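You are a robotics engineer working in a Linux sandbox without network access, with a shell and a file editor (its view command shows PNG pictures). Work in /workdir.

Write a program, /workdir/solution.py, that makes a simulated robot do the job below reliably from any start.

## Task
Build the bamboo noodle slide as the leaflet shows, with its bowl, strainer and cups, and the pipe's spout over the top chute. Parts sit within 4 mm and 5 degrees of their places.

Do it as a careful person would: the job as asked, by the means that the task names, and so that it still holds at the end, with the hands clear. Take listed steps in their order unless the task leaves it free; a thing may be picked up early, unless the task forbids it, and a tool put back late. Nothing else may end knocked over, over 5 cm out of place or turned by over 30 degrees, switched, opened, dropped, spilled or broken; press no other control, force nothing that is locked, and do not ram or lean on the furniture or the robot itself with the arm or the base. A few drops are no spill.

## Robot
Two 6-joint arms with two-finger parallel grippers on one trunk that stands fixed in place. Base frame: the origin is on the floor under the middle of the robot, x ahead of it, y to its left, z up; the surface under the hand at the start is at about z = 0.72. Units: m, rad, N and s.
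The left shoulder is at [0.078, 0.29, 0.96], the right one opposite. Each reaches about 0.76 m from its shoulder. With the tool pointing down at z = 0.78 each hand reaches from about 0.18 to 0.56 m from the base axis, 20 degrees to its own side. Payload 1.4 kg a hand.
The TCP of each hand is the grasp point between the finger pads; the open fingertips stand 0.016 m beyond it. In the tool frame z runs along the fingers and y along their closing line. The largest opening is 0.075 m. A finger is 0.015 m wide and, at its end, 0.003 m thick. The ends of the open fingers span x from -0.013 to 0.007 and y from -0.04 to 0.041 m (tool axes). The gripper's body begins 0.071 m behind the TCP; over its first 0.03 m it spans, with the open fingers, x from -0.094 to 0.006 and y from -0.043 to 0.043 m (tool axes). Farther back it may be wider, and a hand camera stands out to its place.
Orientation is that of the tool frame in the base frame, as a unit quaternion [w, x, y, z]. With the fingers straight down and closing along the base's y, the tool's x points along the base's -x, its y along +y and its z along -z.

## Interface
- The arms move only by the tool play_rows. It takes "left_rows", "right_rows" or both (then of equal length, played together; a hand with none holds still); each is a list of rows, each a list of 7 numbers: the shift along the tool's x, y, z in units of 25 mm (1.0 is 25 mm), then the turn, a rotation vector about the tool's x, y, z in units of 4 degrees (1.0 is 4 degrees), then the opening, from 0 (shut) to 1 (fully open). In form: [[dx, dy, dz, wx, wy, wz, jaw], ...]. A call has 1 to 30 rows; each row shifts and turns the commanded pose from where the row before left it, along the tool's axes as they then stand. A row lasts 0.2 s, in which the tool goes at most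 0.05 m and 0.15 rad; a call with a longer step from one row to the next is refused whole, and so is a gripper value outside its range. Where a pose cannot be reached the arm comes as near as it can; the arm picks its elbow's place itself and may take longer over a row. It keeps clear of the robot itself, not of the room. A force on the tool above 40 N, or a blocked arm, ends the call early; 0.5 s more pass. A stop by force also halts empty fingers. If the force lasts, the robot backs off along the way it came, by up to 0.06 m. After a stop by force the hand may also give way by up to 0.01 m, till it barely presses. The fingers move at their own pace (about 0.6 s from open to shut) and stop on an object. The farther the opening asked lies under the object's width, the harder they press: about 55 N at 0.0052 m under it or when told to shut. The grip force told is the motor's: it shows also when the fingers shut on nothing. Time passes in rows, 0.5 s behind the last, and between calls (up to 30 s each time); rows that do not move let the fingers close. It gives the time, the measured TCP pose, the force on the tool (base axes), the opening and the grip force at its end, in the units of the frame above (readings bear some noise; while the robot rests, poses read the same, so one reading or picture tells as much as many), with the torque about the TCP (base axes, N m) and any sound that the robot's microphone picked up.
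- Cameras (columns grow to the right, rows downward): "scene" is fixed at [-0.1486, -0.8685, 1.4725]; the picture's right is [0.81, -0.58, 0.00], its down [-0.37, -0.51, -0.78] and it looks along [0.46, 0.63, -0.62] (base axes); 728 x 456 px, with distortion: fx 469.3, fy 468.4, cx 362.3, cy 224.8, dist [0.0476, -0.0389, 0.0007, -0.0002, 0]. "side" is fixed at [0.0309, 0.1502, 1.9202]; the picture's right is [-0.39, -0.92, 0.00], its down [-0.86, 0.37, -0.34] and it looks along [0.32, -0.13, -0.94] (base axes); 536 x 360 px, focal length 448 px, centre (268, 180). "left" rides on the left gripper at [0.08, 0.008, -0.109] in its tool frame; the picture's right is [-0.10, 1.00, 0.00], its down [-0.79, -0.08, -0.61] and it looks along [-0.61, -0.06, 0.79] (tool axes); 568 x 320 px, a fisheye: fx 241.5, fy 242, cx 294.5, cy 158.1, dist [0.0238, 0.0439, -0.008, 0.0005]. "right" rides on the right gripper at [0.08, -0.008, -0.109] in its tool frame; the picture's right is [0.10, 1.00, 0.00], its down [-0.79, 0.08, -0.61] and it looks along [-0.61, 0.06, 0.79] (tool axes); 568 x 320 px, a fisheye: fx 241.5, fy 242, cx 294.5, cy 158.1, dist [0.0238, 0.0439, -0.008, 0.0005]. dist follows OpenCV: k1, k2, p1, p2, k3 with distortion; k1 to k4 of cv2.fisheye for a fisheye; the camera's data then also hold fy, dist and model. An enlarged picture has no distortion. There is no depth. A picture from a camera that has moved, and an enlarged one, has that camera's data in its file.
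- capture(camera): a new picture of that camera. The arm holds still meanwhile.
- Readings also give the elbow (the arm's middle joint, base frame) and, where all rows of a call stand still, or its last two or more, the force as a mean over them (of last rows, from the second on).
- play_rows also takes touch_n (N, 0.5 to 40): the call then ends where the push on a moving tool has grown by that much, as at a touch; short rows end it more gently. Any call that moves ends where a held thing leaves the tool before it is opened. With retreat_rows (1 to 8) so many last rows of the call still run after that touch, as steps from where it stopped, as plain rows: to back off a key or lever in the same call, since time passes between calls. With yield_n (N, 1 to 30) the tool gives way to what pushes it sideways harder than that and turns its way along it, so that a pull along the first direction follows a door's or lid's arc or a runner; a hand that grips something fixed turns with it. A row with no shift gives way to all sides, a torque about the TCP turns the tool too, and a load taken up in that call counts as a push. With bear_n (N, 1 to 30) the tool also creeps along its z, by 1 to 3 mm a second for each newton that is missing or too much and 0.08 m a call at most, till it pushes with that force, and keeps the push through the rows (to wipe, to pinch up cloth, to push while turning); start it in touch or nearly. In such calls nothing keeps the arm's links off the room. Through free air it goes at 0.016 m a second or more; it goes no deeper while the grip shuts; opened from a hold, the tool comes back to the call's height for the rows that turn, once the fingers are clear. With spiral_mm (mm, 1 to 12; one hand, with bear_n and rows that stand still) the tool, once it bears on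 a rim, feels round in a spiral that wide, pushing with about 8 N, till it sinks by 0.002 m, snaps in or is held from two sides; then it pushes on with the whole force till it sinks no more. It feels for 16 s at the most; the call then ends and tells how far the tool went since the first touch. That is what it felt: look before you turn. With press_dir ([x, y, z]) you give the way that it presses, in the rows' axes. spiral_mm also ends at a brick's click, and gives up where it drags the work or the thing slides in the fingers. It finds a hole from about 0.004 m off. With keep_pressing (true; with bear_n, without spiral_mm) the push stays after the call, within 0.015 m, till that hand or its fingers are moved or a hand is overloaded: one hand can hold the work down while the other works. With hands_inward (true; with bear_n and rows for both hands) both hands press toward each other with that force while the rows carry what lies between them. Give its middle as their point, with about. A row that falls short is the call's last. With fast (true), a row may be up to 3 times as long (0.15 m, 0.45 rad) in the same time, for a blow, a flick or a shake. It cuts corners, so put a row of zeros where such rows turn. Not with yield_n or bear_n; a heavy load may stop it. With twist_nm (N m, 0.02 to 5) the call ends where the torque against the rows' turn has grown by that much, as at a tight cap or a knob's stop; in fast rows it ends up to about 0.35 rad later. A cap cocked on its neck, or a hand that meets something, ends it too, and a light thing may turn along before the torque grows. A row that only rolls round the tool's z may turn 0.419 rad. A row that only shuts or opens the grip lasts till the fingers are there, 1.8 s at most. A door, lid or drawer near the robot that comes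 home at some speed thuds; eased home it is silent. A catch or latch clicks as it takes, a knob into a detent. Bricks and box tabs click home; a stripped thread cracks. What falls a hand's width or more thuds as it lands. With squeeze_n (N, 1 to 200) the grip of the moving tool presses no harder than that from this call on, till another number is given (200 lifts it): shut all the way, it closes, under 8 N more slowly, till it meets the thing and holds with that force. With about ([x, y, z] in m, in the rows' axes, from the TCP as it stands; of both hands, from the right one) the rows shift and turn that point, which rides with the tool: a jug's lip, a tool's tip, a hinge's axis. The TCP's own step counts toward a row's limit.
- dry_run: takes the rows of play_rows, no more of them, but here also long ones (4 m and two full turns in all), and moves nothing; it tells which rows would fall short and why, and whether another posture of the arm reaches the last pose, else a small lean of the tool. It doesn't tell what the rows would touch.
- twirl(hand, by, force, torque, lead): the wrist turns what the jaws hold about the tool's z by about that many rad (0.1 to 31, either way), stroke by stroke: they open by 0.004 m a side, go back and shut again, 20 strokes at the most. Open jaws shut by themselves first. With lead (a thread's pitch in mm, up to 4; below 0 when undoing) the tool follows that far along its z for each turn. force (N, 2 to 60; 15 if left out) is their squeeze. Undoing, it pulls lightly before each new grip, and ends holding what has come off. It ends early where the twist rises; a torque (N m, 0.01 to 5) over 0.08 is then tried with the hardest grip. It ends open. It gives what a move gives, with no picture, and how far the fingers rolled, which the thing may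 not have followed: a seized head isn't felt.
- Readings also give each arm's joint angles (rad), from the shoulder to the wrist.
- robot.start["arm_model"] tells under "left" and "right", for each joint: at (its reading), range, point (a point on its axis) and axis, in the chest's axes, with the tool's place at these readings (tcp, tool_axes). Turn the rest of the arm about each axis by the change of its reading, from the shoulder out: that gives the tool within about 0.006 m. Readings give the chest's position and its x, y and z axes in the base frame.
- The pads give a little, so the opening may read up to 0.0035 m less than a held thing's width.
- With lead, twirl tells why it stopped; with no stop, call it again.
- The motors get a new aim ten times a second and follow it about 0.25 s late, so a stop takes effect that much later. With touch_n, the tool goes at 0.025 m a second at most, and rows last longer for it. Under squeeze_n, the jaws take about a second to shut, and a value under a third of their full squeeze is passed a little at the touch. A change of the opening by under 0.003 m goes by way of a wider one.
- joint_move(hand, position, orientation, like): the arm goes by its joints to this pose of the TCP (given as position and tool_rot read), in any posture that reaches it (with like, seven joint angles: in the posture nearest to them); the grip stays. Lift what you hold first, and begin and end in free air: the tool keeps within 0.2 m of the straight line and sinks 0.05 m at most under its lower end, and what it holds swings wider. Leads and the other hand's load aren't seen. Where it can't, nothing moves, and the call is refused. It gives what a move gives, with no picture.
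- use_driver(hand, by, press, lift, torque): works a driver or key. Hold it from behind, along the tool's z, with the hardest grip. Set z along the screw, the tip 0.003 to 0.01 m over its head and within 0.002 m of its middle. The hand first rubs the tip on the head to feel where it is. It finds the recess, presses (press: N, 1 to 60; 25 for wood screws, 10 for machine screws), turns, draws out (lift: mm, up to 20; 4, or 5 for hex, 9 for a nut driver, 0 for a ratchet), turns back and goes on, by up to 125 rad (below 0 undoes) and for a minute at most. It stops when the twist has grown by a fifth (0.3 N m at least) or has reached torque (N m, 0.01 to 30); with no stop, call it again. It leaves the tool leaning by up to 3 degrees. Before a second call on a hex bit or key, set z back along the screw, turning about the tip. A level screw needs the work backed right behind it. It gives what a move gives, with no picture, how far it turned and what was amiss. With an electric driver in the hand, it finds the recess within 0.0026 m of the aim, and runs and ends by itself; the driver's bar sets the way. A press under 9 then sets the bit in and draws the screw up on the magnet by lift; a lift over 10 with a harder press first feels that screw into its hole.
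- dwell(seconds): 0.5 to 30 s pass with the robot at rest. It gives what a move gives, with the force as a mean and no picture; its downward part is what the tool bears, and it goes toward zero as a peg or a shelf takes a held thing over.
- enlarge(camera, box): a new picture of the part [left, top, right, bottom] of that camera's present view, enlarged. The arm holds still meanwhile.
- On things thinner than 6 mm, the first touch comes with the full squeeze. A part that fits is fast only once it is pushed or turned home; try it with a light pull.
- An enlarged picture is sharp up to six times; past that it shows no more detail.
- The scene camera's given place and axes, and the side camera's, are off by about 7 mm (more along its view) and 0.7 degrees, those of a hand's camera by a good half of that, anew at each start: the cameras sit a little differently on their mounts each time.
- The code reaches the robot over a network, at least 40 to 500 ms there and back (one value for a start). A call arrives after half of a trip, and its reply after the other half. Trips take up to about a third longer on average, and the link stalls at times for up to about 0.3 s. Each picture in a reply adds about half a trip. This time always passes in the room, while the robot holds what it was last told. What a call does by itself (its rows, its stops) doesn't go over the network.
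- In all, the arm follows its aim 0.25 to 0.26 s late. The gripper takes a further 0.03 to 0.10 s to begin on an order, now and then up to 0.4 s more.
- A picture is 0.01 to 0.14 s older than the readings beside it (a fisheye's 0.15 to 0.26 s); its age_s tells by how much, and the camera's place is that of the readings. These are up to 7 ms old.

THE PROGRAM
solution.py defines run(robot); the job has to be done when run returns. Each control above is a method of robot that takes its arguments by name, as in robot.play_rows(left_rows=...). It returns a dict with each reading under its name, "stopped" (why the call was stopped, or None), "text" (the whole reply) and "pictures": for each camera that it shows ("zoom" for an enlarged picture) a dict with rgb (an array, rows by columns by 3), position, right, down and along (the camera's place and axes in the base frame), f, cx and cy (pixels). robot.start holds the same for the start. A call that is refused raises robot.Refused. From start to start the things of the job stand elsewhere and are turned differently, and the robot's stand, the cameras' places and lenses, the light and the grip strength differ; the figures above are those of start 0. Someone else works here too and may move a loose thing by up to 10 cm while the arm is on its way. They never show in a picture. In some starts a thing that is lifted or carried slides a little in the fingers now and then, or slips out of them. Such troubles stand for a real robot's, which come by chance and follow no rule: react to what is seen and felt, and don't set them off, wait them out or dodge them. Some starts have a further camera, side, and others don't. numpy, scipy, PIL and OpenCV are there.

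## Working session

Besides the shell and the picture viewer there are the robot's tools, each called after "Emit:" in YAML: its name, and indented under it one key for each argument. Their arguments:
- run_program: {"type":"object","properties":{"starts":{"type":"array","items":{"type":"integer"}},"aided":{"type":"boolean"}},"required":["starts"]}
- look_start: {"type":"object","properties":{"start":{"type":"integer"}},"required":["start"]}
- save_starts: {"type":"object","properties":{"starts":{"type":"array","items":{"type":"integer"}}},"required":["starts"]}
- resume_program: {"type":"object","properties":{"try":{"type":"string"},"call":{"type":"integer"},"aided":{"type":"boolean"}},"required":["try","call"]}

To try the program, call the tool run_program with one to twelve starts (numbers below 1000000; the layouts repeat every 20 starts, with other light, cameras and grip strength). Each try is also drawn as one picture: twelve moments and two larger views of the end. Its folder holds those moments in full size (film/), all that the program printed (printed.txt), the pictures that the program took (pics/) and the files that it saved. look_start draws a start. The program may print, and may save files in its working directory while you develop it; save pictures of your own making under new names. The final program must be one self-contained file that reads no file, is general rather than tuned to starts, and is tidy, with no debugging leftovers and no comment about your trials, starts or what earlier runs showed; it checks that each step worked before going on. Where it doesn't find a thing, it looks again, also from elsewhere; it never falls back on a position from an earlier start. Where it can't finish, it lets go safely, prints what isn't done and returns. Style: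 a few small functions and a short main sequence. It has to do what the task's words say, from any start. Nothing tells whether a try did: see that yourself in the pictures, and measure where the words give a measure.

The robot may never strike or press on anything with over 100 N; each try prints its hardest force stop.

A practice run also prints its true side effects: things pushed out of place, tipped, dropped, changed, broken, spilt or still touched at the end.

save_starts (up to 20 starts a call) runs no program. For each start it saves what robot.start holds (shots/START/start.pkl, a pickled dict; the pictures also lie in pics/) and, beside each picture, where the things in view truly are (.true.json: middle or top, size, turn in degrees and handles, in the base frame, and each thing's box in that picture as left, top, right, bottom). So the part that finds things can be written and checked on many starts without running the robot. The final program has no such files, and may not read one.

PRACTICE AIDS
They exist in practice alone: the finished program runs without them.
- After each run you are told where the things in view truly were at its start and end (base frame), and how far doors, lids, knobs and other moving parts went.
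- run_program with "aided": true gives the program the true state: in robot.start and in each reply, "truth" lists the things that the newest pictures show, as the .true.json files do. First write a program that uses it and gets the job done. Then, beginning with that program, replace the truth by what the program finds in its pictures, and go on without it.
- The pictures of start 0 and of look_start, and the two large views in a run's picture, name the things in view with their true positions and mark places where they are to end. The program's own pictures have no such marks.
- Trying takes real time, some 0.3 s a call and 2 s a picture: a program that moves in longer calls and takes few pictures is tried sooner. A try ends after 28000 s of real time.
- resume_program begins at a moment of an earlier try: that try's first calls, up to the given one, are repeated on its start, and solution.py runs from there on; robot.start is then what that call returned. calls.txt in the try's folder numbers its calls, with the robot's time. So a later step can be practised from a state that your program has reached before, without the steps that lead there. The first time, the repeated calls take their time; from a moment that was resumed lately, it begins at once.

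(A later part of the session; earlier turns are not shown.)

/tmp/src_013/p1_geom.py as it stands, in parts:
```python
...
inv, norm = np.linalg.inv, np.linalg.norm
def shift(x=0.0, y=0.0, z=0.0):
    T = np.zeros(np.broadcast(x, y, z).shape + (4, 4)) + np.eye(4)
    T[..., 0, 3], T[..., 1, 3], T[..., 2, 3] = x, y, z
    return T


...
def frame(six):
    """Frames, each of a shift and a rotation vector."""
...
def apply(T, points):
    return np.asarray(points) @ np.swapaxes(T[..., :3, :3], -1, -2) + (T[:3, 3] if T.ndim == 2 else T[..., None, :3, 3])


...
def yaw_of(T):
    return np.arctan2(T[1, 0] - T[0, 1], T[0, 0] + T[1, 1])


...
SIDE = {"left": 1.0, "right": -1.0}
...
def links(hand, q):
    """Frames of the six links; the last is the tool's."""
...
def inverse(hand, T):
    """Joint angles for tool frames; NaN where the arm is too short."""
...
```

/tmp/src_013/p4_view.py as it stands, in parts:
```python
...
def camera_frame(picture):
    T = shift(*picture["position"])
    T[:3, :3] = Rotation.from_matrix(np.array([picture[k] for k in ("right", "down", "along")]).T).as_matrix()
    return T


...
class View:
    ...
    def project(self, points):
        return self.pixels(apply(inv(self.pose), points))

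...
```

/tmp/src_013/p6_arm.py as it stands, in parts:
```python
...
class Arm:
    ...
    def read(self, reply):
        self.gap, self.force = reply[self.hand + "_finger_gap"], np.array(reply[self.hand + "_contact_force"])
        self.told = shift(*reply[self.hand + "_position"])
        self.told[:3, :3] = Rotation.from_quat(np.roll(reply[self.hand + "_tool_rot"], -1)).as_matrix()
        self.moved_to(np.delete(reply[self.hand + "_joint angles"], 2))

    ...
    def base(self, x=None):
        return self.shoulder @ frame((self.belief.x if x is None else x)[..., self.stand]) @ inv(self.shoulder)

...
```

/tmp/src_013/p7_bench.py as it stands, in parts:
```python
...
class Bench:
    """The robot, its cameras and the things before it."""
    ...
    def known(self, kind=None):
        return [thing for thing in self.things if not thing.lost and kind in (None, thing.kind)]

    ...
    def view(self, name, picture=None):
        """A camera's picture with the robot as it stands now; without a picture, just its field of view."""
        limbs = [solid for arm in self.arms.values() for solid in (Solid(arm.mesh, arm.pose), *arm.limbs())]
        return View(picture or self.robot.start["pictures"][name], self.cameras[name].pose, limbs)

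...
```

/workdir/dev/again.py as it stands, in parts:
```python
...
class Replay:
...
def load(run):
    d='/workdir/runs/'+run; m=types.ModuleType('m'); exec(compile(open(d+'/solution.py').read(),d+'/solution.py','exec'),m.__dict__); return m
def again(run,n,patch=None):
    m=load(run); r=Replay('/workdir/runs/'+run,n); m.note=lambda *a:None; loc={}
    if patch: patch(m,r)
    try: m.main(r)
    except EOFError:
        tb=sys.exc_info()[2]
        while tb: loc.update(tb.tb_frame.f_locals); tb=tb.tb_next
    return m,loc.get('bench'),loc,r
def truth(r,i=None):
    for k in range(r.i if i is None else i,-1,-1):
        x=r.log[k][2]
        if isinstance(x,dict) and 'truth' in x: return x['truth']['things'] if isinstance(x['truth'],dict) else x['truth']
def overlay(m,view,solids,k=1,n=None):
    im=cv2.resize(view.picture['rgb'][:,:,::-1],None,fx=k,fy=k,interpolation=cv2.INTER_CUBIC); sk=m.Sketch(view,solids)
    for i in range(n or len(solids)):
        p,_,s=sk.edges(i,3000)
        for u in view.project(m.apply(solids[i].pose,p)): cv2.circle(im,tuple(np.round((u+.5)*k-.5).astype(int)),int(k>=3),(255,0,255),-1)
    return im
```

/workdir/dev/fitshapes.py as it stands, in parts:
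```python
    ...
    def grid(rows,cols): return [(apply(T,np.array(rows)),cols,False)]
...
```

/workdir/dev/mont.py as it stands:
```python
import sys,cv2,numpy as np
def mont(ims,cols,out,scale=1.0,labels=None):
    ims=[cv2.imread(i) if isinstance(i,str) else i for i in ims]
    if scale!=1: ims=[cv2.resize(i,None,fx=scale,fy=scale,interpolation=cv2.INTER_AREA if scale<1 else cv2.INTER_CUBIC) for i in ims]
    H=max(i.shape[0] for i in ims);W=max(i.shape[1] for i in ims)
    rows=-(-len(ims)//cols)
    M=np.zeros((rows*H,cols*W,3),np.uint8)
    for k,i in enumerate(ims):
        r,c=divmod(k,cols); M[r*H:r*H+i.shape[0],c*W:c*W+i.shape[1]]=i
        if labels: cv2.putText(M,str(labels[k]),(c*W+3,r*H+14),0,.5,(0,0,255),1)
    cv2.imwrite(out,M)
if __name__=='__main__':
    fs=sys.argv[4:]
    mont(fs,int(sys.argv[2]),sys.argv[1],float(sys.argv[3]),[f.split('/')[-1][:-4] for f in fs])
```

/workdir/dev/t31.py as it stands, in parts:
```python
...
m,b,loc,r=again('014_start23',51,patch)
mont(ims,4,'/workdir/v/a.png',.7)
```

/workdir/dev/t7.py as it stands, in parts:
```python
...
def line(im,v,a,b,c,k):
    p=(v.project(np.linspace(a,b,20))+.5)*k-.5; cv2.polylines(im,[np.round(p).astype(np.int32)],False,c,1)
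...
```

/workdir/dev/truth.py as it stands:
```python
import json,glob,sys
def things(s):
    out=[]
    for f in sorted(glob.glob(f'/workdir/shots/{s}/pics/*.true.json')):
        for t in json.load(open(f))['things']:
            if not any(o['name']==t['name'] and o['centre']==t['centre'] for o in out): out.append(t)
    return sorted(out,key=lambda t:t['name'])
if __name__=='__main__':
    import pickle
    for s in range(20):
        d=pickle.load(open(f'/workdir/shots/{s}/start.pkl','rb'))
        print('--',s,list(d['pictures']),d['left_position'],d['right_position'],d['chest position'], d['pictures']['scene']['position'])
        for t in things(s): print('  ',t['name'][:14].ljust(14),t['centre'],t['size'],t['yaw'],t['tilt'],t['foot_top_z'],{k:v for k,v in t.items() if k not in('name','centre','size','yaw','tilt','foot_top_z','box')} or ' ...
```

```bash
cd /workdir; awk '$1>=93 && $1<=112' runs/014_start34/notes.txt | cut -c1-200; echo; awk '$1>=395 && $1<=480' runs/014_start34/notes.txt | grep -v " see " | cut -c1-150; echo;  awk '$1>=139 && $1<=165' runs/014_start35/notes.txt | cut -c1-200
```

```text
93 232s    see right base 0.71 bowl 0.61
93 232s released bowl [0.1 -1.1 -0.4 | 0.2 -0.0 -0.0]
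93 232s move strainer right 3.82 [-10.7 -44.3 40.4 | -22.5 -173.2 -7.2] True
96 241s    see right strainer 0.85
98 244s    see right strainer 0.04
99 244s    see scene strainer 0.04
100 244s    see side strainer 0.03
100 244s SETBACK the strainer is not where it was
104 244s    see left hand 0.75
104 244s    see right hand 0.78
104 244s    see scene base 0.69
104 244s    see side base 0.66
104 244s    see left base 0.56
104 244s    see right base 0.64
104 244s move strainer right 3.88 [45.5 -2.5 40.2 | -120.8 121.8 19.6] True
107 258s    see right strainer 0.63
109 262s    see right strainer 0.59
110 264s at grasp [0.2 0.9 1.3 | -0.2 -0.1 0.1]
111 266s gap 0.0104

395 1070s released chute [0.1 0.8 -0.9 | -0.2 -0.3 0.2]
395 1070s move blue right 2.24 [-1.3 -3.8 138.7 | -77.6 108.0 37.9] True
402 1091s at grasp [-0.2 0.5 -0.2 | -0.1 -0.2 -0.0]
403 1092s gap 0.0226
405 1095s in hand blue 5 0.579 0.579
405 1095s slid [-0.0 -0.7 0.1 | 0.0 -0.3 0.2]
408 1105s in hand blue 1 0.711 0.711
410 1105s slid [-0.1 0.1 0.1 | 0.4 0.7 0.4]
414 1109s ran up blue [4.2 -5.0 17.1 | -1.2 -0.8 0.0] [ 0 -7 -1 -8  2  0] [ 6 16 16 20 13 12]
418 1114s ran up blue [2.2 0.2 17.2 | -0.1 -0.4 0.0] [  1 -11  -6  -1   1   3] [ 6 15 14 18 13 11]
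419 1118s lowered blue [-0.6 5.8 15.4 | 1.1 -0.1 0.0] [3.8 4.6 7.5]
421 1125s stirred blue [-1.8 6.0 7.4 | 1.3 0.8 0.0] [-5.1 -3.8 -0.3]
424 1125s seen down blue [0.1 -0.3 5.9 | -1.3 0.4 0.0]
426 1129s in hand blue 1 0.647 0.647
428 1129s slid [-0.1 0.0 0.3 | 0.5 0.2 0.4]
432 1133s ran up blue [1.8 -1.8 21.4 | -0.5 -0.4 -0.0] [  1 -14  -1  -5   1   2] [ 6 13 15 20 13 11]
436 1137s ran up blue [0.0 0.4 25.1 | -0.1 0.1 0.0] [  2 -13   2  -9   4   3] [ 6 13 16 21 12 11]
437 1142s lowered blue [-3.6 7.0 16.3 | 1.5 0.8 0.0] [0.3 1.8 4.8]
439 1149s stirred blue [-7.3 12.9 16.6 | 2.7 1.6 -0.0] [-4.7 -4.4  0.3]
442 1149s seen down blue [-5.8 12.1 15.7 | 2.6 1.3 0.0]
444 1152s in hand blue 1 0.724 0.724
446 1152s slid [0.1 -0.0 -0.2 | -0.4 0.0 -0.3]
450 1156s ran up blue [-1.0 1.6 29.3 | 0.2 0.3 0.0] [ 1 -8  5 -7  3  2] [ 6 13 17 21 12 10]
451 1161s lowered blue [-4.1 10.7 16.2 | 2.4 0.9 -0.0] [0.8 1.5 5.8]
453 1169s stirred blue [-5.3 14.1 16.1 | 2.9 1.6 0.0] [-6.4 -4.5  2. ]
456 1169s seen down blue [-4.5 13.7 15.9 | 2.6 1.5 -0.0]
458 1172s in hand blue 1 0.644 0.644
460 1172s slid [-0.0 -0.0 0.2 | -0.1 0.2 0.1]
464 1176s ran up blue [2.0 -1.0 21.1 | -0.3 -0.3 0.0] [ 1 -8 -2 -1  3  3] [ 6 13 15 20 12 10]
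468 1180s ran up blue [-0.0 -0.2 22.9 | 0.0 -0.1 -0.0] [ 1 -9 -3 -1  2  3] [ 6 13 15 20 12 10]
469 1185s lowered blue [-1.1 3.0 13.6 | 1.0 0.3 -0.0] [0.8 1.2 5.8]
471 1192s stirred blue [-1.1 2.4 2.6 | 0.6 0.2 -0.0] [-6.9 -6.  -0.9]
474 1192s seen down blue [-0.2 -0.8 2.2 | -0.6 0.0 -0.0]
479 1196s released blue [-0.3 -0.5 -0.5 | -0.2 0.1 0.0]
479 1196s move blue right 2.97 [-2.1 4.8 133.9 | 83.3 126.4 -24.0] True

139 330s    see right base 0.68 red 0.72
139 330s released red [-0.5 -0.5 0.5 | -1.2 0.2 -0.0]
139 330s move red right 2.16 [-5.0 -0.7 37.9 | -9.0 133.1 3.9] True
142 338s    see right red 0.84
144 342s    see right red 0.80
145 344s at grasp [-1.5 0.4 -0.0 | 0.1 -0.2 -0.2]
146 345s gap 0.0224
148 348s in hand red 1 0.683 0.683
148 348s    see right red 0.68
148 348s slid [0.6 0.5 -0.5 | -0.2 -0.8 0.8]
148 348s SETBACK the right arm has no free way
152 360s in hand red 7 0.528 0.528
152 360s    see right red 0.53
152 360s slid [0.2 0.2 -0.0 | 0.4 0.8 -0.7]
154 364s    see right red 0.57
155 366s set red [0.4 1.3 -0.4 | 0.1 0.2 0.0] [-3.3  3.6  3. ]
158 370s    see right red 0.73
158 370s released red [-0.2 0.6 -0.2 | -0.3 0.1 0.0]
162 370s    see left hand 0.78
162 370s    see right hand 0.74
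162 370s    see scene base 0.58
162 370s    see side base 0.62
162 370s    see left base 0.62
162 370s    see right base 0.61
162 370s move red right 2.21 [4.2 1.1 36.6 | 158.0 20.8 -69.7] True
165 379s    see right red 0.77
```

```bash
cd /workdir/dev; cat > t32.py <<'EOF'
from again import *
ims=[];lab=[]
def patch(m,r):
    L=m.Bench.learn
    def learn(self,name,view,things):
        s=L(self,name,view,things)
        t=things[-1]
        if getattr(t,'kind','')=='pipe':
            tr=[x for x in truth(r) if 'pipe' in x['name']]
            print(r.i,name,'share %.2f'%s.get(t,0),'yaw %.1f'%np.degrees(m.yaw_of(t.pose)),'base %.1f'%np.degrees(m.yaw_of(self.base.pose)),'true',tr and tr[0]['yaw'],'sd',np.degrees(np.sqrt(np.diag(self.belief.P)[t.slot][3:])).round(2))
            if r.i in(545,551,560,568,572,580,582,587,588,589,594):
                im=overlay(m,view,[t,*[x for x in self.known() if x is not t]],2,1); c=view.project(m.apply(t.pose,[[.025,0,.21]]))[0]*2
                c=np.clip(c,150,np.array(im.shape[1::-1])-150).astype(int); ims.append(im[c[1]-150:c[1]+150,c[0]-150:c[0]+150]); lab.append('%d %s'%(r.i,name))
        return s
    m.Bench.learn=learn
m,b,loc,r=again('014_start34',9999,patch)
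print([ (t['name'],t['yaw']) for t in truth(r) if 'base' in t['name']])
mont(ims,5,'/workdir/v/a.png',1.2,lab)
EOF
time OMP_NUM_THREADS=1 python t32.py
```

```text
Setback: the strainer is not where it was
Setback: a red post was only moved about
543 right share 0.83 yaw -83.0 base -89.7 true -79.0 sd [0.32 0.35 2.4 ]
545 right share 0.70 yaw -83.8 base -89.7 true -79.0 sd [0.3  0.33 2.04]
547 right share 0.80 yaw -84.0 base -89.7 true -79.0 sd [0.28 0.31 1.73]
551 right share 0.61 yaw -83.8 base -89.7 true -78.0 sd [1.94 1.22 0.74]
554 right share 0.64 yaw -1.0 base -89.7 true 4.0 sd [1.91 1.47 0.78]
556 right share 0.61 yaw -1.8 base -89.7 true 3.0 sd [1.81 1.03 0.69]
560 right share 0.94 yaw -1.5 base -89.7 true 3.0 sd [0.5  0.52 1.66]
564 left share 0.92 yaw -0.3 base -89.7 true 3.0 sd [0.38 0.48 1.5 ]
566 left share 0.92 yaw -0.6 base -89.7 true 3.0 sd [0.34 0.45 1.4 ]
568 left share 0.91 yaw -0.9 base -89.7 true 3.0 sd [0.32 0.43 1.35]
572 left share 0.77 yaw -1.3 base -89.7 true 8.0 sd [1.78 1.6  1.15]
574 left share 0.72 yaw -91.0 base -89.4 true -80.0 sd [0.99 1.62 0.71]
576 left share 0.70 yaw -89.2 base -89.5 true -78.0 sd [0.96 1.28 0.66]
577 side share 0.46 yaw -89.7 base -89.6 true -78.0 sd [0.89 0.22 0.58]
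578 right share 0.65 yaw -89.7 base -89.6 true -78.0 sd [0.89 0.19 0.58]
580 left share 0.70 yaw -89.5 base -89.6 true -78.0 sd [0.88 0.19 0.57]
581 side share 0.45 yaw -89.4 base -89.6 true -78.0 sd [0.79 0.16 0.52]
582 right share 0.69 yaw -89.4 base -89.6 true -78.0 sd [0.78 0.15 0.51]
584 left share 0.64 yaw -90.0 base -89.7 true -79.0 sd [1.2  1.36 0.84]
587 left share 0.73 yaw -89.5 base -89.6 true -78.0 sd [0.42 0.65 1.97]
588 side share 0.49 yaw -88.3 base -89.6 true -78.0 sd [0.14 0.15 0.89]
589 right share 0.85 yaw -88.3 base -89.7 true -78.0 sd [0.12 0.13 0.88]
594 scene share 0.62 yaw -88.3 base -89.7 true -78.0 sd [0.21 0.21 1.01]
594 right share 0.86 yaw -88.3 base -89.7 true -78.0 sd [0.18 0.18 1.01]
594 left share 0.58 yaw -88.2 base -89.7 true -78.0 sd [0.16 0.15 0.99]
594 side share 0.41 yaw -88.3 base -89.7 true -78.0 sd [0.14 0.13 0.95]
The slide is built.
[('noodle slide base', -90.0)]
real	8m54.283s
user	8m36.340s
sys	0m18.104s
```

View /workdir/v/a.png

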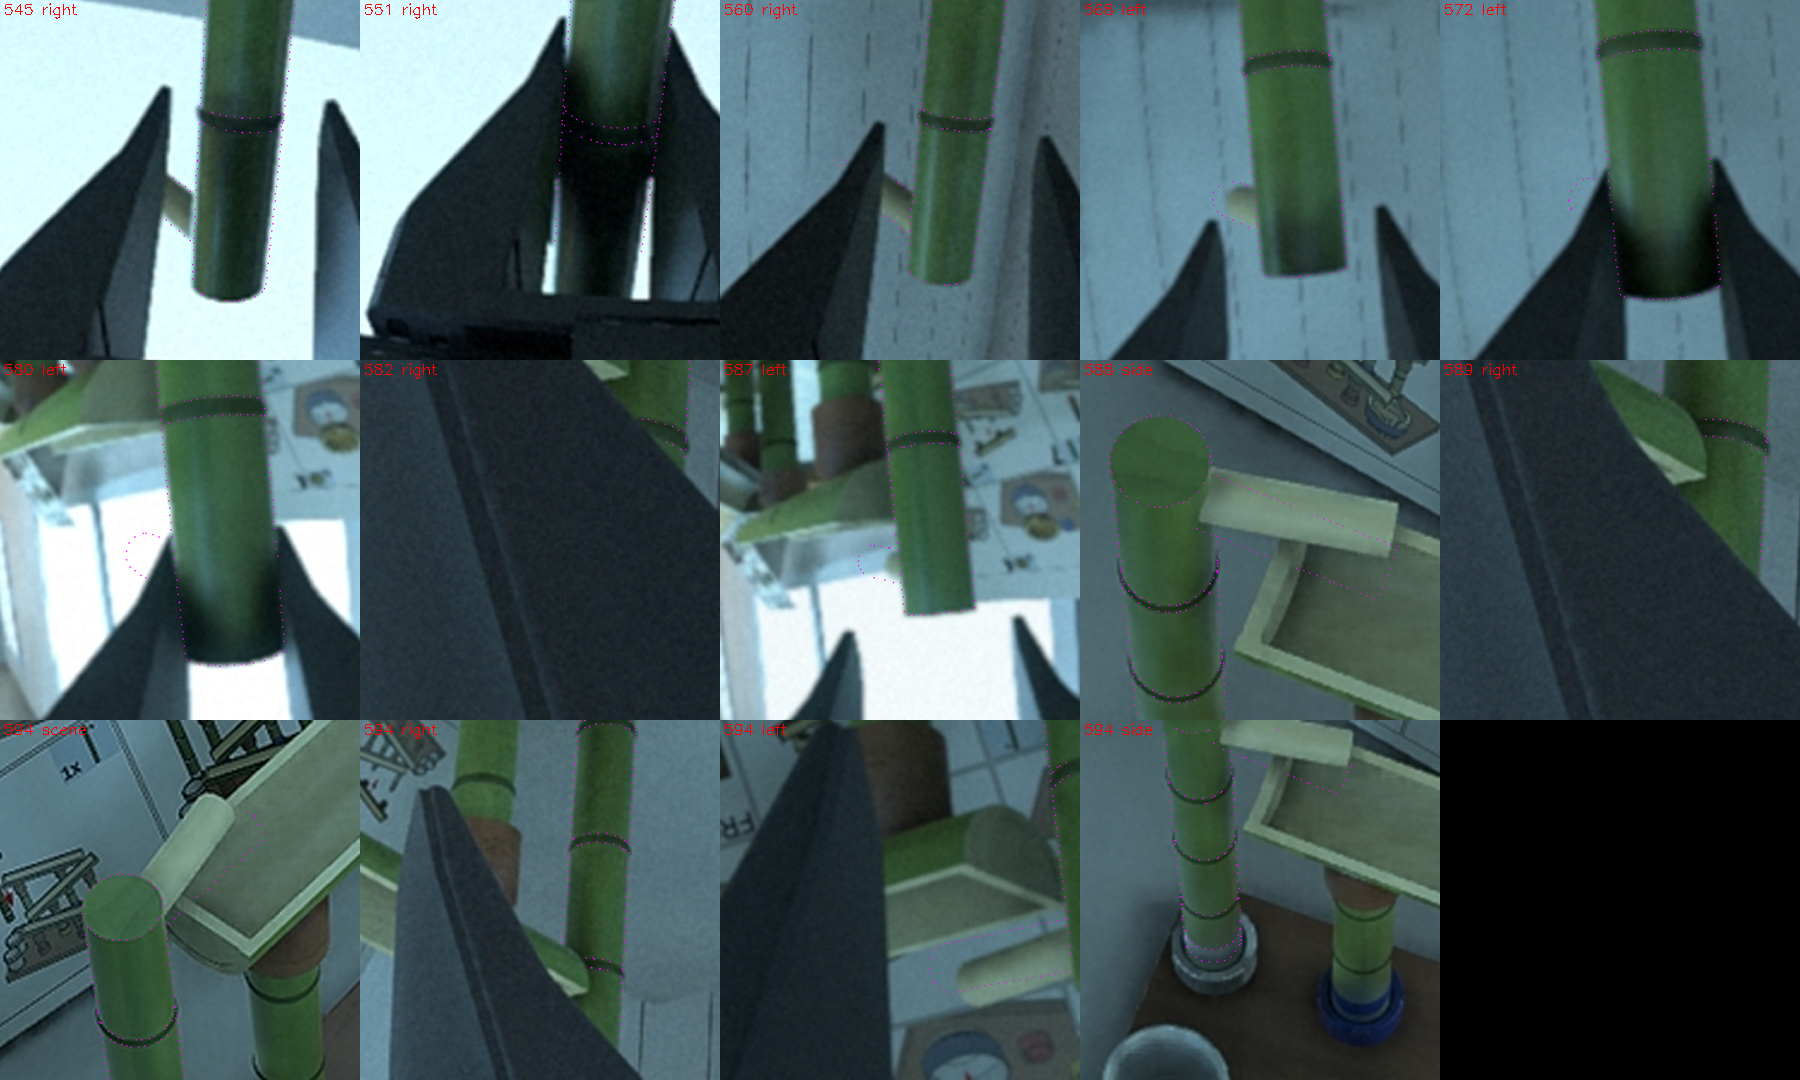

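```bash
cd /workdir/dev; cat > t33.py <<'EOF'
"""run hand a b name: commanded vs read joints per call"""
from again import *
m=load(sys.argv[1]); r=Replay('/workdir/runs/'+sys.argv[1],9999); h=sys.argv[2]; a,b=int(sys.argv[3]),int(sys.argv[4])
from scipy.spatial.transform import Rotation as R
def pose(p,q): T=m.shift(*p); T[:3,:3]=R.from_quat(np.roll(q,-1)).as_matrix(); return T
C=pose(r.start[h+'_position'],r.start[h+'_tool_rot']); prev=None
for i,(n,k,x) in enumerate(r.log):
    if i>b: break
    if isinstance(x,str): continue
    if n=='joint_move' and k['hand']==h: C=pose(k['position'],k['orientation'])
    if n=='play_rows' and h+'_rows' in k:
        for row in k[h+'_rows']: C=C@m.frame(np.array(row[:6])*m.ROW_UNITS)
        if i>=a:
            q=np.delete(x[h+'_joint angles'],2); c=m.inverse(h,C)
            tr=[t for t in truth(r,i) if sys.argv[5] in t['name'] and np.linalg.norm(np.array(t['centre'])-x[h+'_position'])<.14]
            print(i,len(k[h+'_rows']),'q',q,'dq',((q-prev)*1e3).round().astype(int) if prev is not None else '','lead',((c-q)*1e3).round().astype(int),'F',x[h+'_contact_force'],x[h+'_position'],*[(t['centre'],t['tilt']) for t in tr])
        prev=np.delete(x[h+'_joint angles'],2)
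EOF
python t33.py 014_start34 right 406 478 blue; python - <<'EOF'
from truth import things
for t in things(14):
    if 'base' in t['name']: print(t)
EOF
```

```text
406 30 q [0.641 0.702 0.731 0.635 2.103 0.518] dq [1433  170 -906  -93 1394 1673] lead [  1  16 -10 -24  13  11] F [-3.1, -2.0, -2.2] [0.5858, 0.0107, 1.1131] ([0.599, 0.025, 1.06], 18)
407 10 q [0.644 1.012 0.742 0.614 2.112 0.517] dq [  3 310  11 -21   9  -1] lead [ -2  38 -21  -3   4  12] F [-3.0, -1.2, 1.3] [0.6024, 0.0229, 0.9243] ([0.602, 0.027, 0.866], 1)
411 11 q [0.632 1.014 0.846 0.539 2.103 0.499] dq [-12   2 104 -75  -9 -18] lead [ -7  12   3 -22 -11 -13] F [-2.8, -1.2, 0.8] [0.6007, 0.0135, 0.8922] ([0.599, 0.016, 0.833], 1)
415 13 q [0.632 1.009 0.867 0.503 2.108 0.494] dq [  0  -5  21 -36   5  -5] lead [ -5   7  -6  -9 -13  -7] F [3.2, 2.8, 1.4] [0.6032, 0.0149, 0.8928] ([0.602, 0.018, 0.834], 1)
419 11 q [0.634 1.009 0.892 0.454 2.108 0.483] dq [  2   0  25 -49   0 -11] lead [ -6  22  31 -37 -11   4] F [3.8, 4.6, 7.5] [0.6062, 0.0172, 0.8896] ([0.605, 0.02, 0.832], 1)
420 24 q [0.639 1.    0.944 0.403 2.117 0.49 ] dq [  5  -9  52 -51   9   7] lead [ -1  23 -21   4 -12  13] F [-6.9, -5.5, -1.3] [0.6044, 0.0182, 0.8826] ([0.603, 0.02, 0.824], 1)
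421 4 q [0.63  1.    0.944 0.407 2.101 0.494] dq [ -9   0   0   4 -16   4] lead [ -3  28 -36  41 -10  19] F [-5.1, -3.8, -0.3] [0.6057, 0.0158, 0.881] ([0.603, 0.019, 0.823], 1)
425 10 q [0.627 1.002 0.845 0.525 2.096 0.497] dq [ -3   2 -99 118  -5   3] lead [ -4 -36 -15   6  -8   8] F [-1.2, -1.0, -3.0] [0.6051, 0.014, 0.9019] ([0.601, 0.017, 0.842], 2)
429 12 q [0.637 0.963 0.963 0.408 2.115 0.471] dq [  10  -39  118 -117   19  -26] lead [ -6   0   6 -19 -13  -9] F [1.9, 2.3, 1.7] [0.6025, 0.0157, 0.8969] ([0.601, 0.018, 0.838], 1)
433 12 q [0.635 0.951 0.977 0.389 2.105 0.464] dq [ -2 -12  14 -19 -10  -7] lead [ -4   4  11 -23  -7  -6] F [2.9, 2.6, 1.7] [0.6035, 0.0163, 0.9004] ([0.602, 0.019, 0.842], 0)
437 14 q [0.635 0.953 1.031 0.305 2.105 0.456] dq [  0   2  54 -84   0  -8] lead [ -2  27  24 -31  -6   3] F [0.3, 1.8, 4.8] [0.606, 0.0181, 0.8903] ([0.606, 0.021, 0.833], 2)
438 24 q [0.641 0.953 1.045 0.269 2.117 0.459] dq [  6   0  14 -36  12   3] lead [ 1 23 -5  4 -5 10] F [1.0, 1.6, 2.7] [0.6078, 0.021, 0.8906] ([0.61, 0.024, 0.833], 3)
439 6 q [0.639 0.955 1.044 0.272 2.115 0.464] dq [-2  2 -1  3 -2  5] lead [ -3  26 -16  47 -18  15] F [-4.7, -4.4, 0.3] [0.6084, 0.0204, 0.8903] ([0.61, 0.024, 0.833], 3)
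443 7 q [0.637 0.953 1.004 0.339 2.115 0.466] dq [ -2  -2 -40  67   0   2] lead [ -2 -37 -26  14 -11   9] F [-1.3, -0.4, -4.1] [0.6064, 0.0181, 0.8971] ([0.606, 0.021, 0.837], 2)
447 12 q [0.635 0.948 0.967 0.398 2.103 0.463] dq [ -2  -5 -37  59 -12  -3] lead [ -5  10  13 -22  -9  -8] F [1.2, 1.9, 1.7] [0.6041, 0.0169, 0.9049] ([0.603, 0.02, 0.847], 1)
451 15 q [0.635 0.953 1.042 0.279 2.11  0.45 ] dq [   0    5   75 -119    7  -13] lead [ -2  33  17 -11 -13   8] F [0.8, 1.5, 5.8] [0.6082, 0.0184, 0.8898] ([0.61, 0.022, 0.833], 2)
452 24 q [0.639 0.948 1.066 0.239 2.117 0.447] dq [  4  -5  24 -40   7  -3] lead [ -1  29 -18  27 -20  10] F [-5.8, -3.9, 1.4] [0.6093, 0.0203, 0.8899] ([0.612, 0.023, 0.833], 4)
453 6 q [0.63  0.949 1.058 0.255 2.101 0.452] dq [ -9   1  -8  16 -16   5] lead [ -2  33 -23  58 -18  15] F [-6.4, -4.5, 2.0] [0.6104, 0.0181, 0.8899] ([0.612, 0.022, 0.833], 3)
457 7 q [0.628 0.946 1.033 0.309 2.098 0.452] dq [ -2  -3 -25  54  -3   0] lead [ -4 -31 -41  28  -8  11] F [-0.5, -0.4, -4.3] [0.6073, 0.0152, 0.8926] ([0.607, 0.019, 0.833], 1)
461 13 q [0.63  0.937 1.019 0.353 2.082 0.433] dq [  2  -9 -14  44 -16 -19] lead [ -4   8   1 -13  -8  -7] F [2.9, 2.2, 1.3] [0.6026, 0.0152, 0.8965] ([0.601, 0.018, 0.838], 1)
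465 12 q [0.632 0.932 1.028 0.34  2.075 0.424] dq [  2  -5   9 -13  -7  -9] lead [ -7   7   3 -14 -11  -6] F [1.5, 3.0, 1.7] [0.6026, 0.0169, 0.8981] ([0.602, 0.02, 0.84], 1)
469 13 q [0.63  0.932 1.08  0.269 2.073 0.417] dq [ -2   0  52 -71  -2  -7] lead [ -2  34  11 -29  -6   3] F [0.8, 1.2, 5.8] [0.6037, 0.0169, 0.8877] ([0.603, 0.02, 0.83], 1)
470 24 q [0.632 0.951 1.094 0.241 2.075 0.429] dq [  2  19  14 -28   2  12] lead [  3  13 -24   2   5   7] F [-3.9, -2.9, -0.4] [0.6036, 0.0179, 0.8742] ([0.603, 0.02, 0.816], 0)
471 3 q [0.63  0.953 1.079 0.262 2.077 0.429] dq [ -2   2 -15  21   2   0] lead [  2  16 -21  26  14  17] F [-6.9, -6.0, -0.9] [0.6039, 0.0171, 0.8764] ([0.602, 0.019, 0.818], 0)
475 1 q [0.63  0.953 1.079 0.264 2.077 0.431] dq [0 0 0 2 0 2] lead [  2  16 -21  24  14  15] F [-4.8, -5.2, -0.1] [0.6037, 0.0172, 0.8764] ([0.602, 0.019, 0.816], 0)
476 11 q [0.695 0.735 1.339 0.255 2.124 0.476] dq [  65 -218  260   -9   47   45] lead [  8 -31   9  28  14  15] F [5.8, 3.7, -0.9] [0.5491, 0.0163, 0.9066] ([0.602, 0.019, 0.816], 0)
{'name': 'noodle slide base', 'centre': [0.527, -0.09, 0.737], 'size': [0.4, 0.216, 0.035], 'yaw': -90.0, 'tilt': 0, 'foot_top_z': [0.72, 0.755], 'box': [103, 113, 287, 205]}
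```

```bash
cd /workdir/dev; cat > t34.py <<'EOF'
from again import *
import glob,os
from scipy.spatial.transform import Rotation as R
m=load('014_start34')
def pose(p,q): T=m.shift(*p); T[:3,:3]=R.from_quat(np.roll(q,-1)).as_matrix(); return T
D=[]
for d in sorted(glob.glob('/workdir/runs/01[2-9]_*')):
    if not os.path.exists(d+'/log.pkl'): continue
    log=pickle.load(open(d+'/log.pkl','rb')); st=log[0][2]
    for h in('left','right'):
        C=pose(st[h+'_position'],st[h+'_tool_rot']); qp=np.delete(st[h+'_joint angles'],2)
        for i,(n,k,x) in enumerate(log):
            if isinstance(x,str): continue
            if n=='joint_move' and k['hand']==h: C=pose(k['position'],k['orientation'])
            if n=='play_rows' and h+'_rows' in k:
                P=[C]
                for row in k[h+'_rows']: C=C@m.frame(np.array(row[:6])*m.ROW_UNITS); P.append(C)
                P=m.inverse(h,np.array(P)); q=np.delete(x[h+'_joint angles'],2); qc=q*np.nan
                if i+1<len(log) and log[i+1][0]=='capture' and log[i+1][1]['camera']==h:
                    mount=np.linalg.inv(pose(st[h+'_position'],st[h+'_tool_rot']))@m.camera_frame(st['pictures'][h])
                    qc=m.inverse(h,m.camera_frame(log[i+1][2]['pictures'][h])@np.linalg.inv(mount))
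                D.append(dict(run=d.split('/')[-1],hand=h,i=i,P=P,q=q,qp=qp,qc=qc,gap=x[h+'_finger_gap'],grip=x[h+'_grip_force'],F=x[h+'_contact_force'])); qp=q
pickle.dump(D,open('/tmp/fric.pkl','wb')); print(len(D))
EOF
python t34.py; cat > t35.py <<'EOF'
from again import *
import matplotlib; matplotlib.use('Agg'); import matplotlib.pyplot as plt
m=load('014_start34'); D=pickle.load(open('/tmp/fric.pkl','rb'))
def torque(h,q):
    F=m.links(h,q); pts=[(1,[0,0,.13],.9),(2,[-.05,0,.12],.9),(3,[0,0,.05],.45),(4,[0,0,0],.35),(5,[-.03,0,-.1],.9)]
    ax=[(0,2),(1,1),(2,1),(3,1),(4,0),(5,2)]; t=np.zeros(6)
    for j,(l,a) in enumerate(ax):
        o=F[l][:3,3] if j<5 else F[4][:3,3]
        for k,p,w in pts:
            if k>=j: t[j]+=np.cross(m.apply(F[k],[p])[0]-o,[0,0,-9.81*w])@F[l][:3,a]*(-m.SIDE[h] if j in(0,4,5) else 1)
    return t
fig,A=plt.subplots(2,3,figsize=(18,10)); runs=sorted({(d['run'],d['hand']) for d in D}); S=[]
for d in D:
    P=d['P']
    if len(P)<6 or len(P)==31 or not np.isfinite(P).all(): continue
    t=torque(d['hand'],d['q'])
    for j in range(6):
        dp=np.diff(P[:,j]); nz=np.flatnonzero(abs(dp)>3e-4)
        if not len(nz): continue
        s=np.sign(dp[nz[-1]]); back=np.flatnonzero(dp*s<-3e-4); run=dp[(back[-1]+1 if len(back) else 0):].sum()
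        if abs(run)>.1 and abs(dp[-2:]).max()<.03: S.append((runs.index((d['run'],d['hand'])),j,s,t[j],P[-1,j]-d['q'][j],len(P)-nz[-1],d['i']))
S=np.array(S); np.save('/tmp/S.npy',S); print(runs)
for j,a in enumerate(A.ravel()):
    s=S[S[:,1]==j]
    for sg,mk in((1,'^'),(-1,'v')): k=s[s[:,2]==sg]; a.scatter(k[:,3],k[:,4]*1e3,c=k[:,0],cmap='tab20',vmin=0,vmax=19,marker=mk,s=14)
    a.set_title('j%d'%(j+1)); a.grid(); a.set_ylim(-60,60)
plt.tight_layout(); plt.savefig('/workdir/v/a.png',dpi=90)
EOF
python t35.py
```

```text
1675Traceback (most recent call last):
  File "/workdir/dev/t35.py", line 2, in <module>
    import matplotlib; matplotlib.use('Agg'); import matplotlib.pyplot as plt
    ^^^^^^^^^^^^^^^^^
ModuleNotFoundError: No module named 'matplotlib'
```

View /workdir/v/a.png

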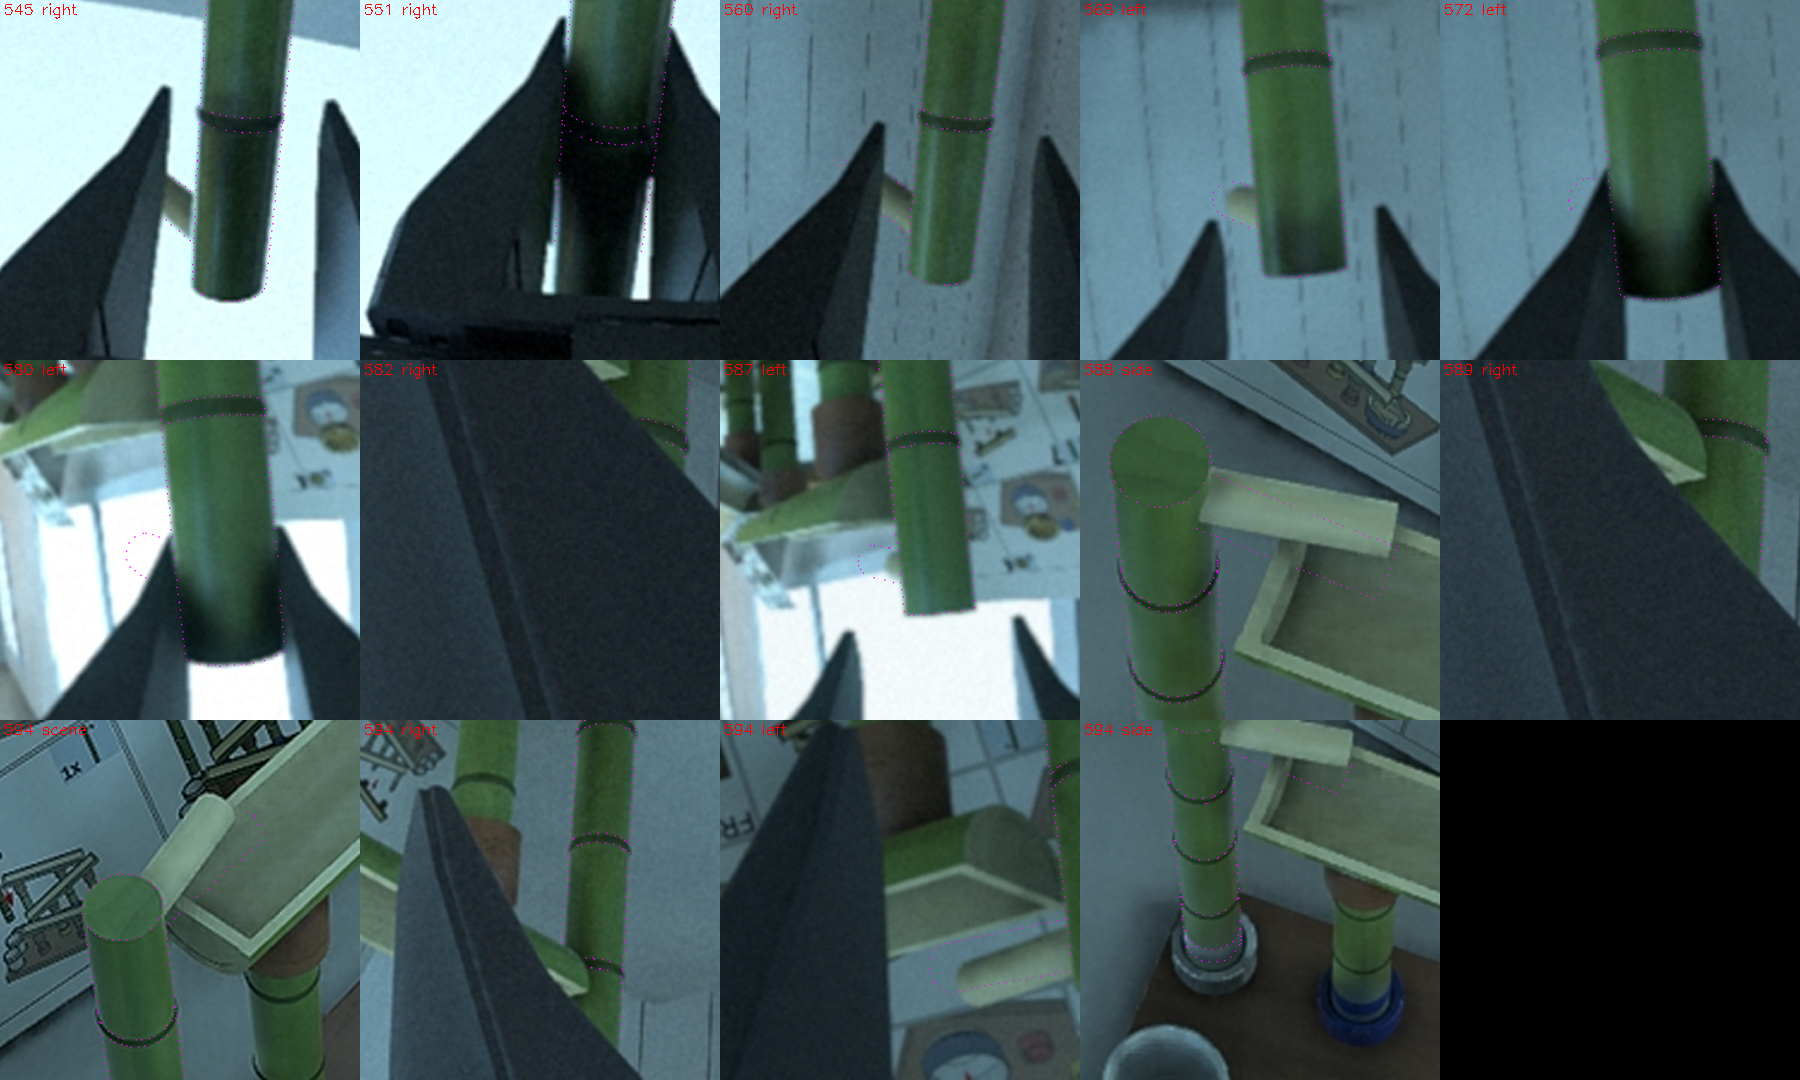

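```bash
cd /workdir/dev; cat > plot.py <<'EOF'
import cv2,numpy as np
def scatter(x,y,c=None,title='',xl=None,yl=None,size=(600,450)):
    W,H=size; im=np.full((H,W,3),255,np.uint8); x,y=np.asarray(x,float),np.asarray(y,float)
    xl=xl or (x.min()-1e-6,x.max()+1e-6); yl=yl or (y.min()-1e-6,y.max()+1e-6)
    P=lambda a,b:(int(40+(a-xl[0])/(xl[1]-xl[0])*(W-50)),int(H-25-(b-yl[0])/(yl[1]-yl[0])*(H-45)))
    def ticks(l):
        s=10**np.floor(np.log10((l[1]-l[0])/4)); s*=[k for k in(1,2,5,10) if (l[1]-l[0])/(s*k)<12][0]; return np.arange(np.ceil(l[0]/s),l[1]/s)*s
    for t in ticks(xl): cv2.line(im,P(t,yl[0]),P(t,yl[1]),(220,)*3); cv2.putText(im,'%g'%round(t,6),(P(t,0)[0]-10,H-8),0,.4,(0,0,0))
    for t in ticks(yl): cv2.line(im,P(xl[0],t),P(xl[1],t),(220,)*3 if abs(t)>1e-9 else (0,0,0)); cv2.putText(im,'%g'%round(t,6),(2,P(0,t)[1]+4),0,.4,(0,0,0))
    pal=cv2.cvtColor(np.uint8([[[(k*37)%180,255,255-90*(k%2)] for k in range(200)]]),cv2.COLOR_HSV2BGR)[0]
    for a,b,k in zip(x,y,np.zeros(len(x)) if c is None else c): cv2.circle(im,P(a,b),2,pal[int(k)].tolist(),-1)
    cv2.putText(im,title,(50,14),0,.5,(0,0,0)); return im
EOF
python - <<'EOF'
s=open('t35.py').read()
s=s.replace("import matplotlib; matplotlib.use('Agg'); import matplotlib.pyplot as plt","from plot import scatter").replace("fig,A=plt.subplots(2,3,figsize=(18,10)); ","")
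s=s[:s.index('for j,a in enumerate(A')]+"mont([scatter(s[:,3],s[:,4]*1e3,s[:,0],'j%d'%(j+1),yl=(-55,55)) for j in range(6) for s in [S[S[:,1]==j]]],3,'/workdir/v/a.png')\n"
open('t35.py','w').write(s)
EOF
python t35.py
```

```text
[('012_start1', 'left'), ('012_start1', 'right'), ('013_start2', 'left'), ('013_start2', 'right'), ('013_start3', 'left'), ('013_start3', 'right'), ('014_start23', 'left'), ('014_start23', 'right'), ('014_start24', 'left'), ('014_start24', 'right'), ('014_start34', 'left'), ('014_start34', 'right'), ('014_start35', 'left'), ('014_start35', 'right')]
```

View /workdir/v/a.png

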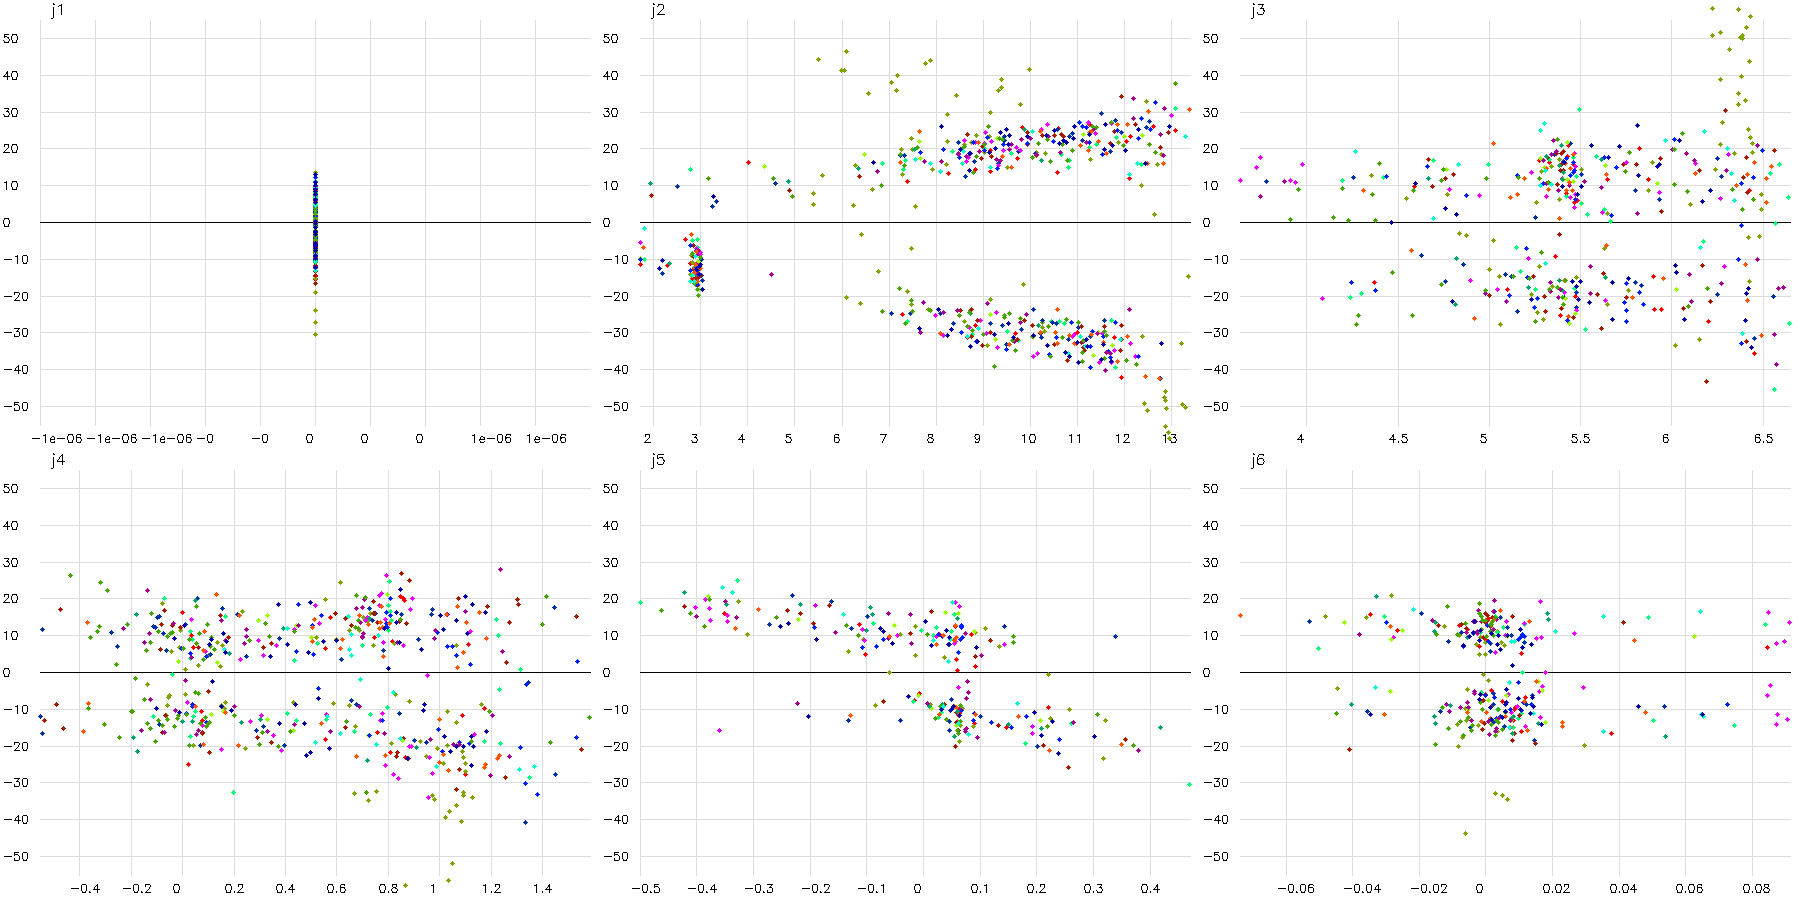

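```bash
cd /workdir/dev; cat > t36.py <<'EOF'
from again import *
from plot import scatter
m=load('014_start34'); D=pickle.load(open('/tmp/fric.pkl','rb'))
exec(open('t35.py').read().split('def torque')[1].split('runs=')[0].join(['def torque','']))
runs=sorted({(d['run'],d['hand']) for d in D}); S=[]
for d in D:
    P=d['P']
    if len(P)<6 or len(P)==31 or not np.isfinite(P).all(): continue
    t=torque(d['hand'],d['q']); q=d['qc'] if np.isfinite(d['qc']).all() else d['q']
    for j in range(6):
        dp=np.diff(P[:,j]); nz=np.flatnonzero(abs(dp)>3e-4)
        if not len(nz): continue
        s=np.sign(dp[nz[-1]]); back=np.flatnonzero(dp*s<-3e-4); run=dp[(back[-1]+1 if len(back) else 0):].sum()
        if abs(run)>.09 and abs(dp[-2:]).max()<.03: S.append((runs.index((d['run'],d['hand'])),j,s,t[j],P[-1,j]-q[j],q[j],d['i'],q is d['qc'],d['grip']>5,abs(dp[-4:]).sum(),abs(run)))
S=np.array(S); ims=[]
for j in range(6):
    s=S[S[:,1]==j]; y=s[:,4]*1e3; w=np.ones(len(s))
    A=np.c_[s[:,2],s[:,2]*abs(s[:,3]),s[:,3],s[:,8]*(j in(1,2,3)),s[:,2]*s[:,9]]
    for _ in range(10):
        c=np.linalg.lstsq(A*w[:,None],y*w,rcond=None)[0]; e=y-A@c; w=1/np.sqrt(1+(e/6)**2)
    print('j',j+1,len(s),c.round(2),'mad sd',(1.48*np.median(abs(e))).round(1),'cam only',(1.48*np.median(abs(e[s[:,7]>0]))).round(1))
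    print('   per run fr',[int(np.median((e*s[:,2])[s[:,0]==r]).round()) for r in range(len(runs))]); print('   per run off',[int(np.median(e[s[:,0]==r]).round()) for r in range(len(runs))])
    ims.append(scatter(s[:,5],e,s[:,0],'j%d vs q'%(j+1),yl=(-25,25)))
    if j in(1,2,3): ims.append(scatter(s[:,6],e,s[:,0],'j%d vs call'%(j+1),yl=(-25,25)))
mont(ims,3,'/workdir/v/a.png')
EOF
python t36.py
```

```text
j 1 310 [ 4.65  0.    0.    0.   35.77] mad sd 3.2 cam only 2.8
   per run fr [-1, 1, -2, 0, 0, 0, 1, 1, -2, 0, 0, -1, 1, 2]
   per run off [-1, -4, -1, 0, 0, -1, 1, 1, -1, 0, -1, -1, -1, 0]
j 2 640 [ 4.61  2.05 -0.37 -3.84  6.63] mad sd 3.8 cam only 3.8
   per run fr [0, 1, -2, -1, 0, 1, 2, 0, 1, -1, 0, -1, -1, 0]
   per run off [-2, 2, 0, 0, 0, 1, 2, -1, 0, 0, 0, 0, -1, -1]
j 3 487 [-1.19  3.21 -0.36  4.17 17.63] mad sd 7.7 cam only 8.6
   per run fr [1, 9, -2, -1, 0, 1, 2, 0, 0, 0, -2, -1, 2, -1]
   per run off [-2, 25, -2, 1, -1, -1, -4, 2, -2, 2, -4, 0, 2, 1]
j 4 627 [10.78  4.77 -3.18 -5.59 33.71] mad sd 5.8 cam only 6.1
   per run fr [1, -3, -1, 0, 1, 2, -1, 2, -2, 0, 1, 1, -2, -1]
   per run off [1, -6, 0, 0, 1, 2, 3, -2, 0, 1, 0, -2, -3, 1]
j 5 265 [ 8.98 11.51 -8.8   0.   38.49] mad sd 3.2 cam only 3.1
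   per run fr [-3, -1, 2, 2, 0, 0, 0, 1, -1, 0, -1, 1, 0, -1]
   per run off [-1, -2, 0, 1, -1, -2, 1, 1, 1, -3, -2, -1, -2, 0]
j 6 327 [ 10.06   8.34 -14.68   0.    18.84] mad sd 3.8 cam only 3.6
   per run fr [-2, 1, 0, -1, -1, 2, -3, 0, -2, 2, 2, 2, -2, -2]
   per run off [-1, -3, 0, 1, -1, 1, 1, 0, 0, 1, -1, 1, -2, 0]
```

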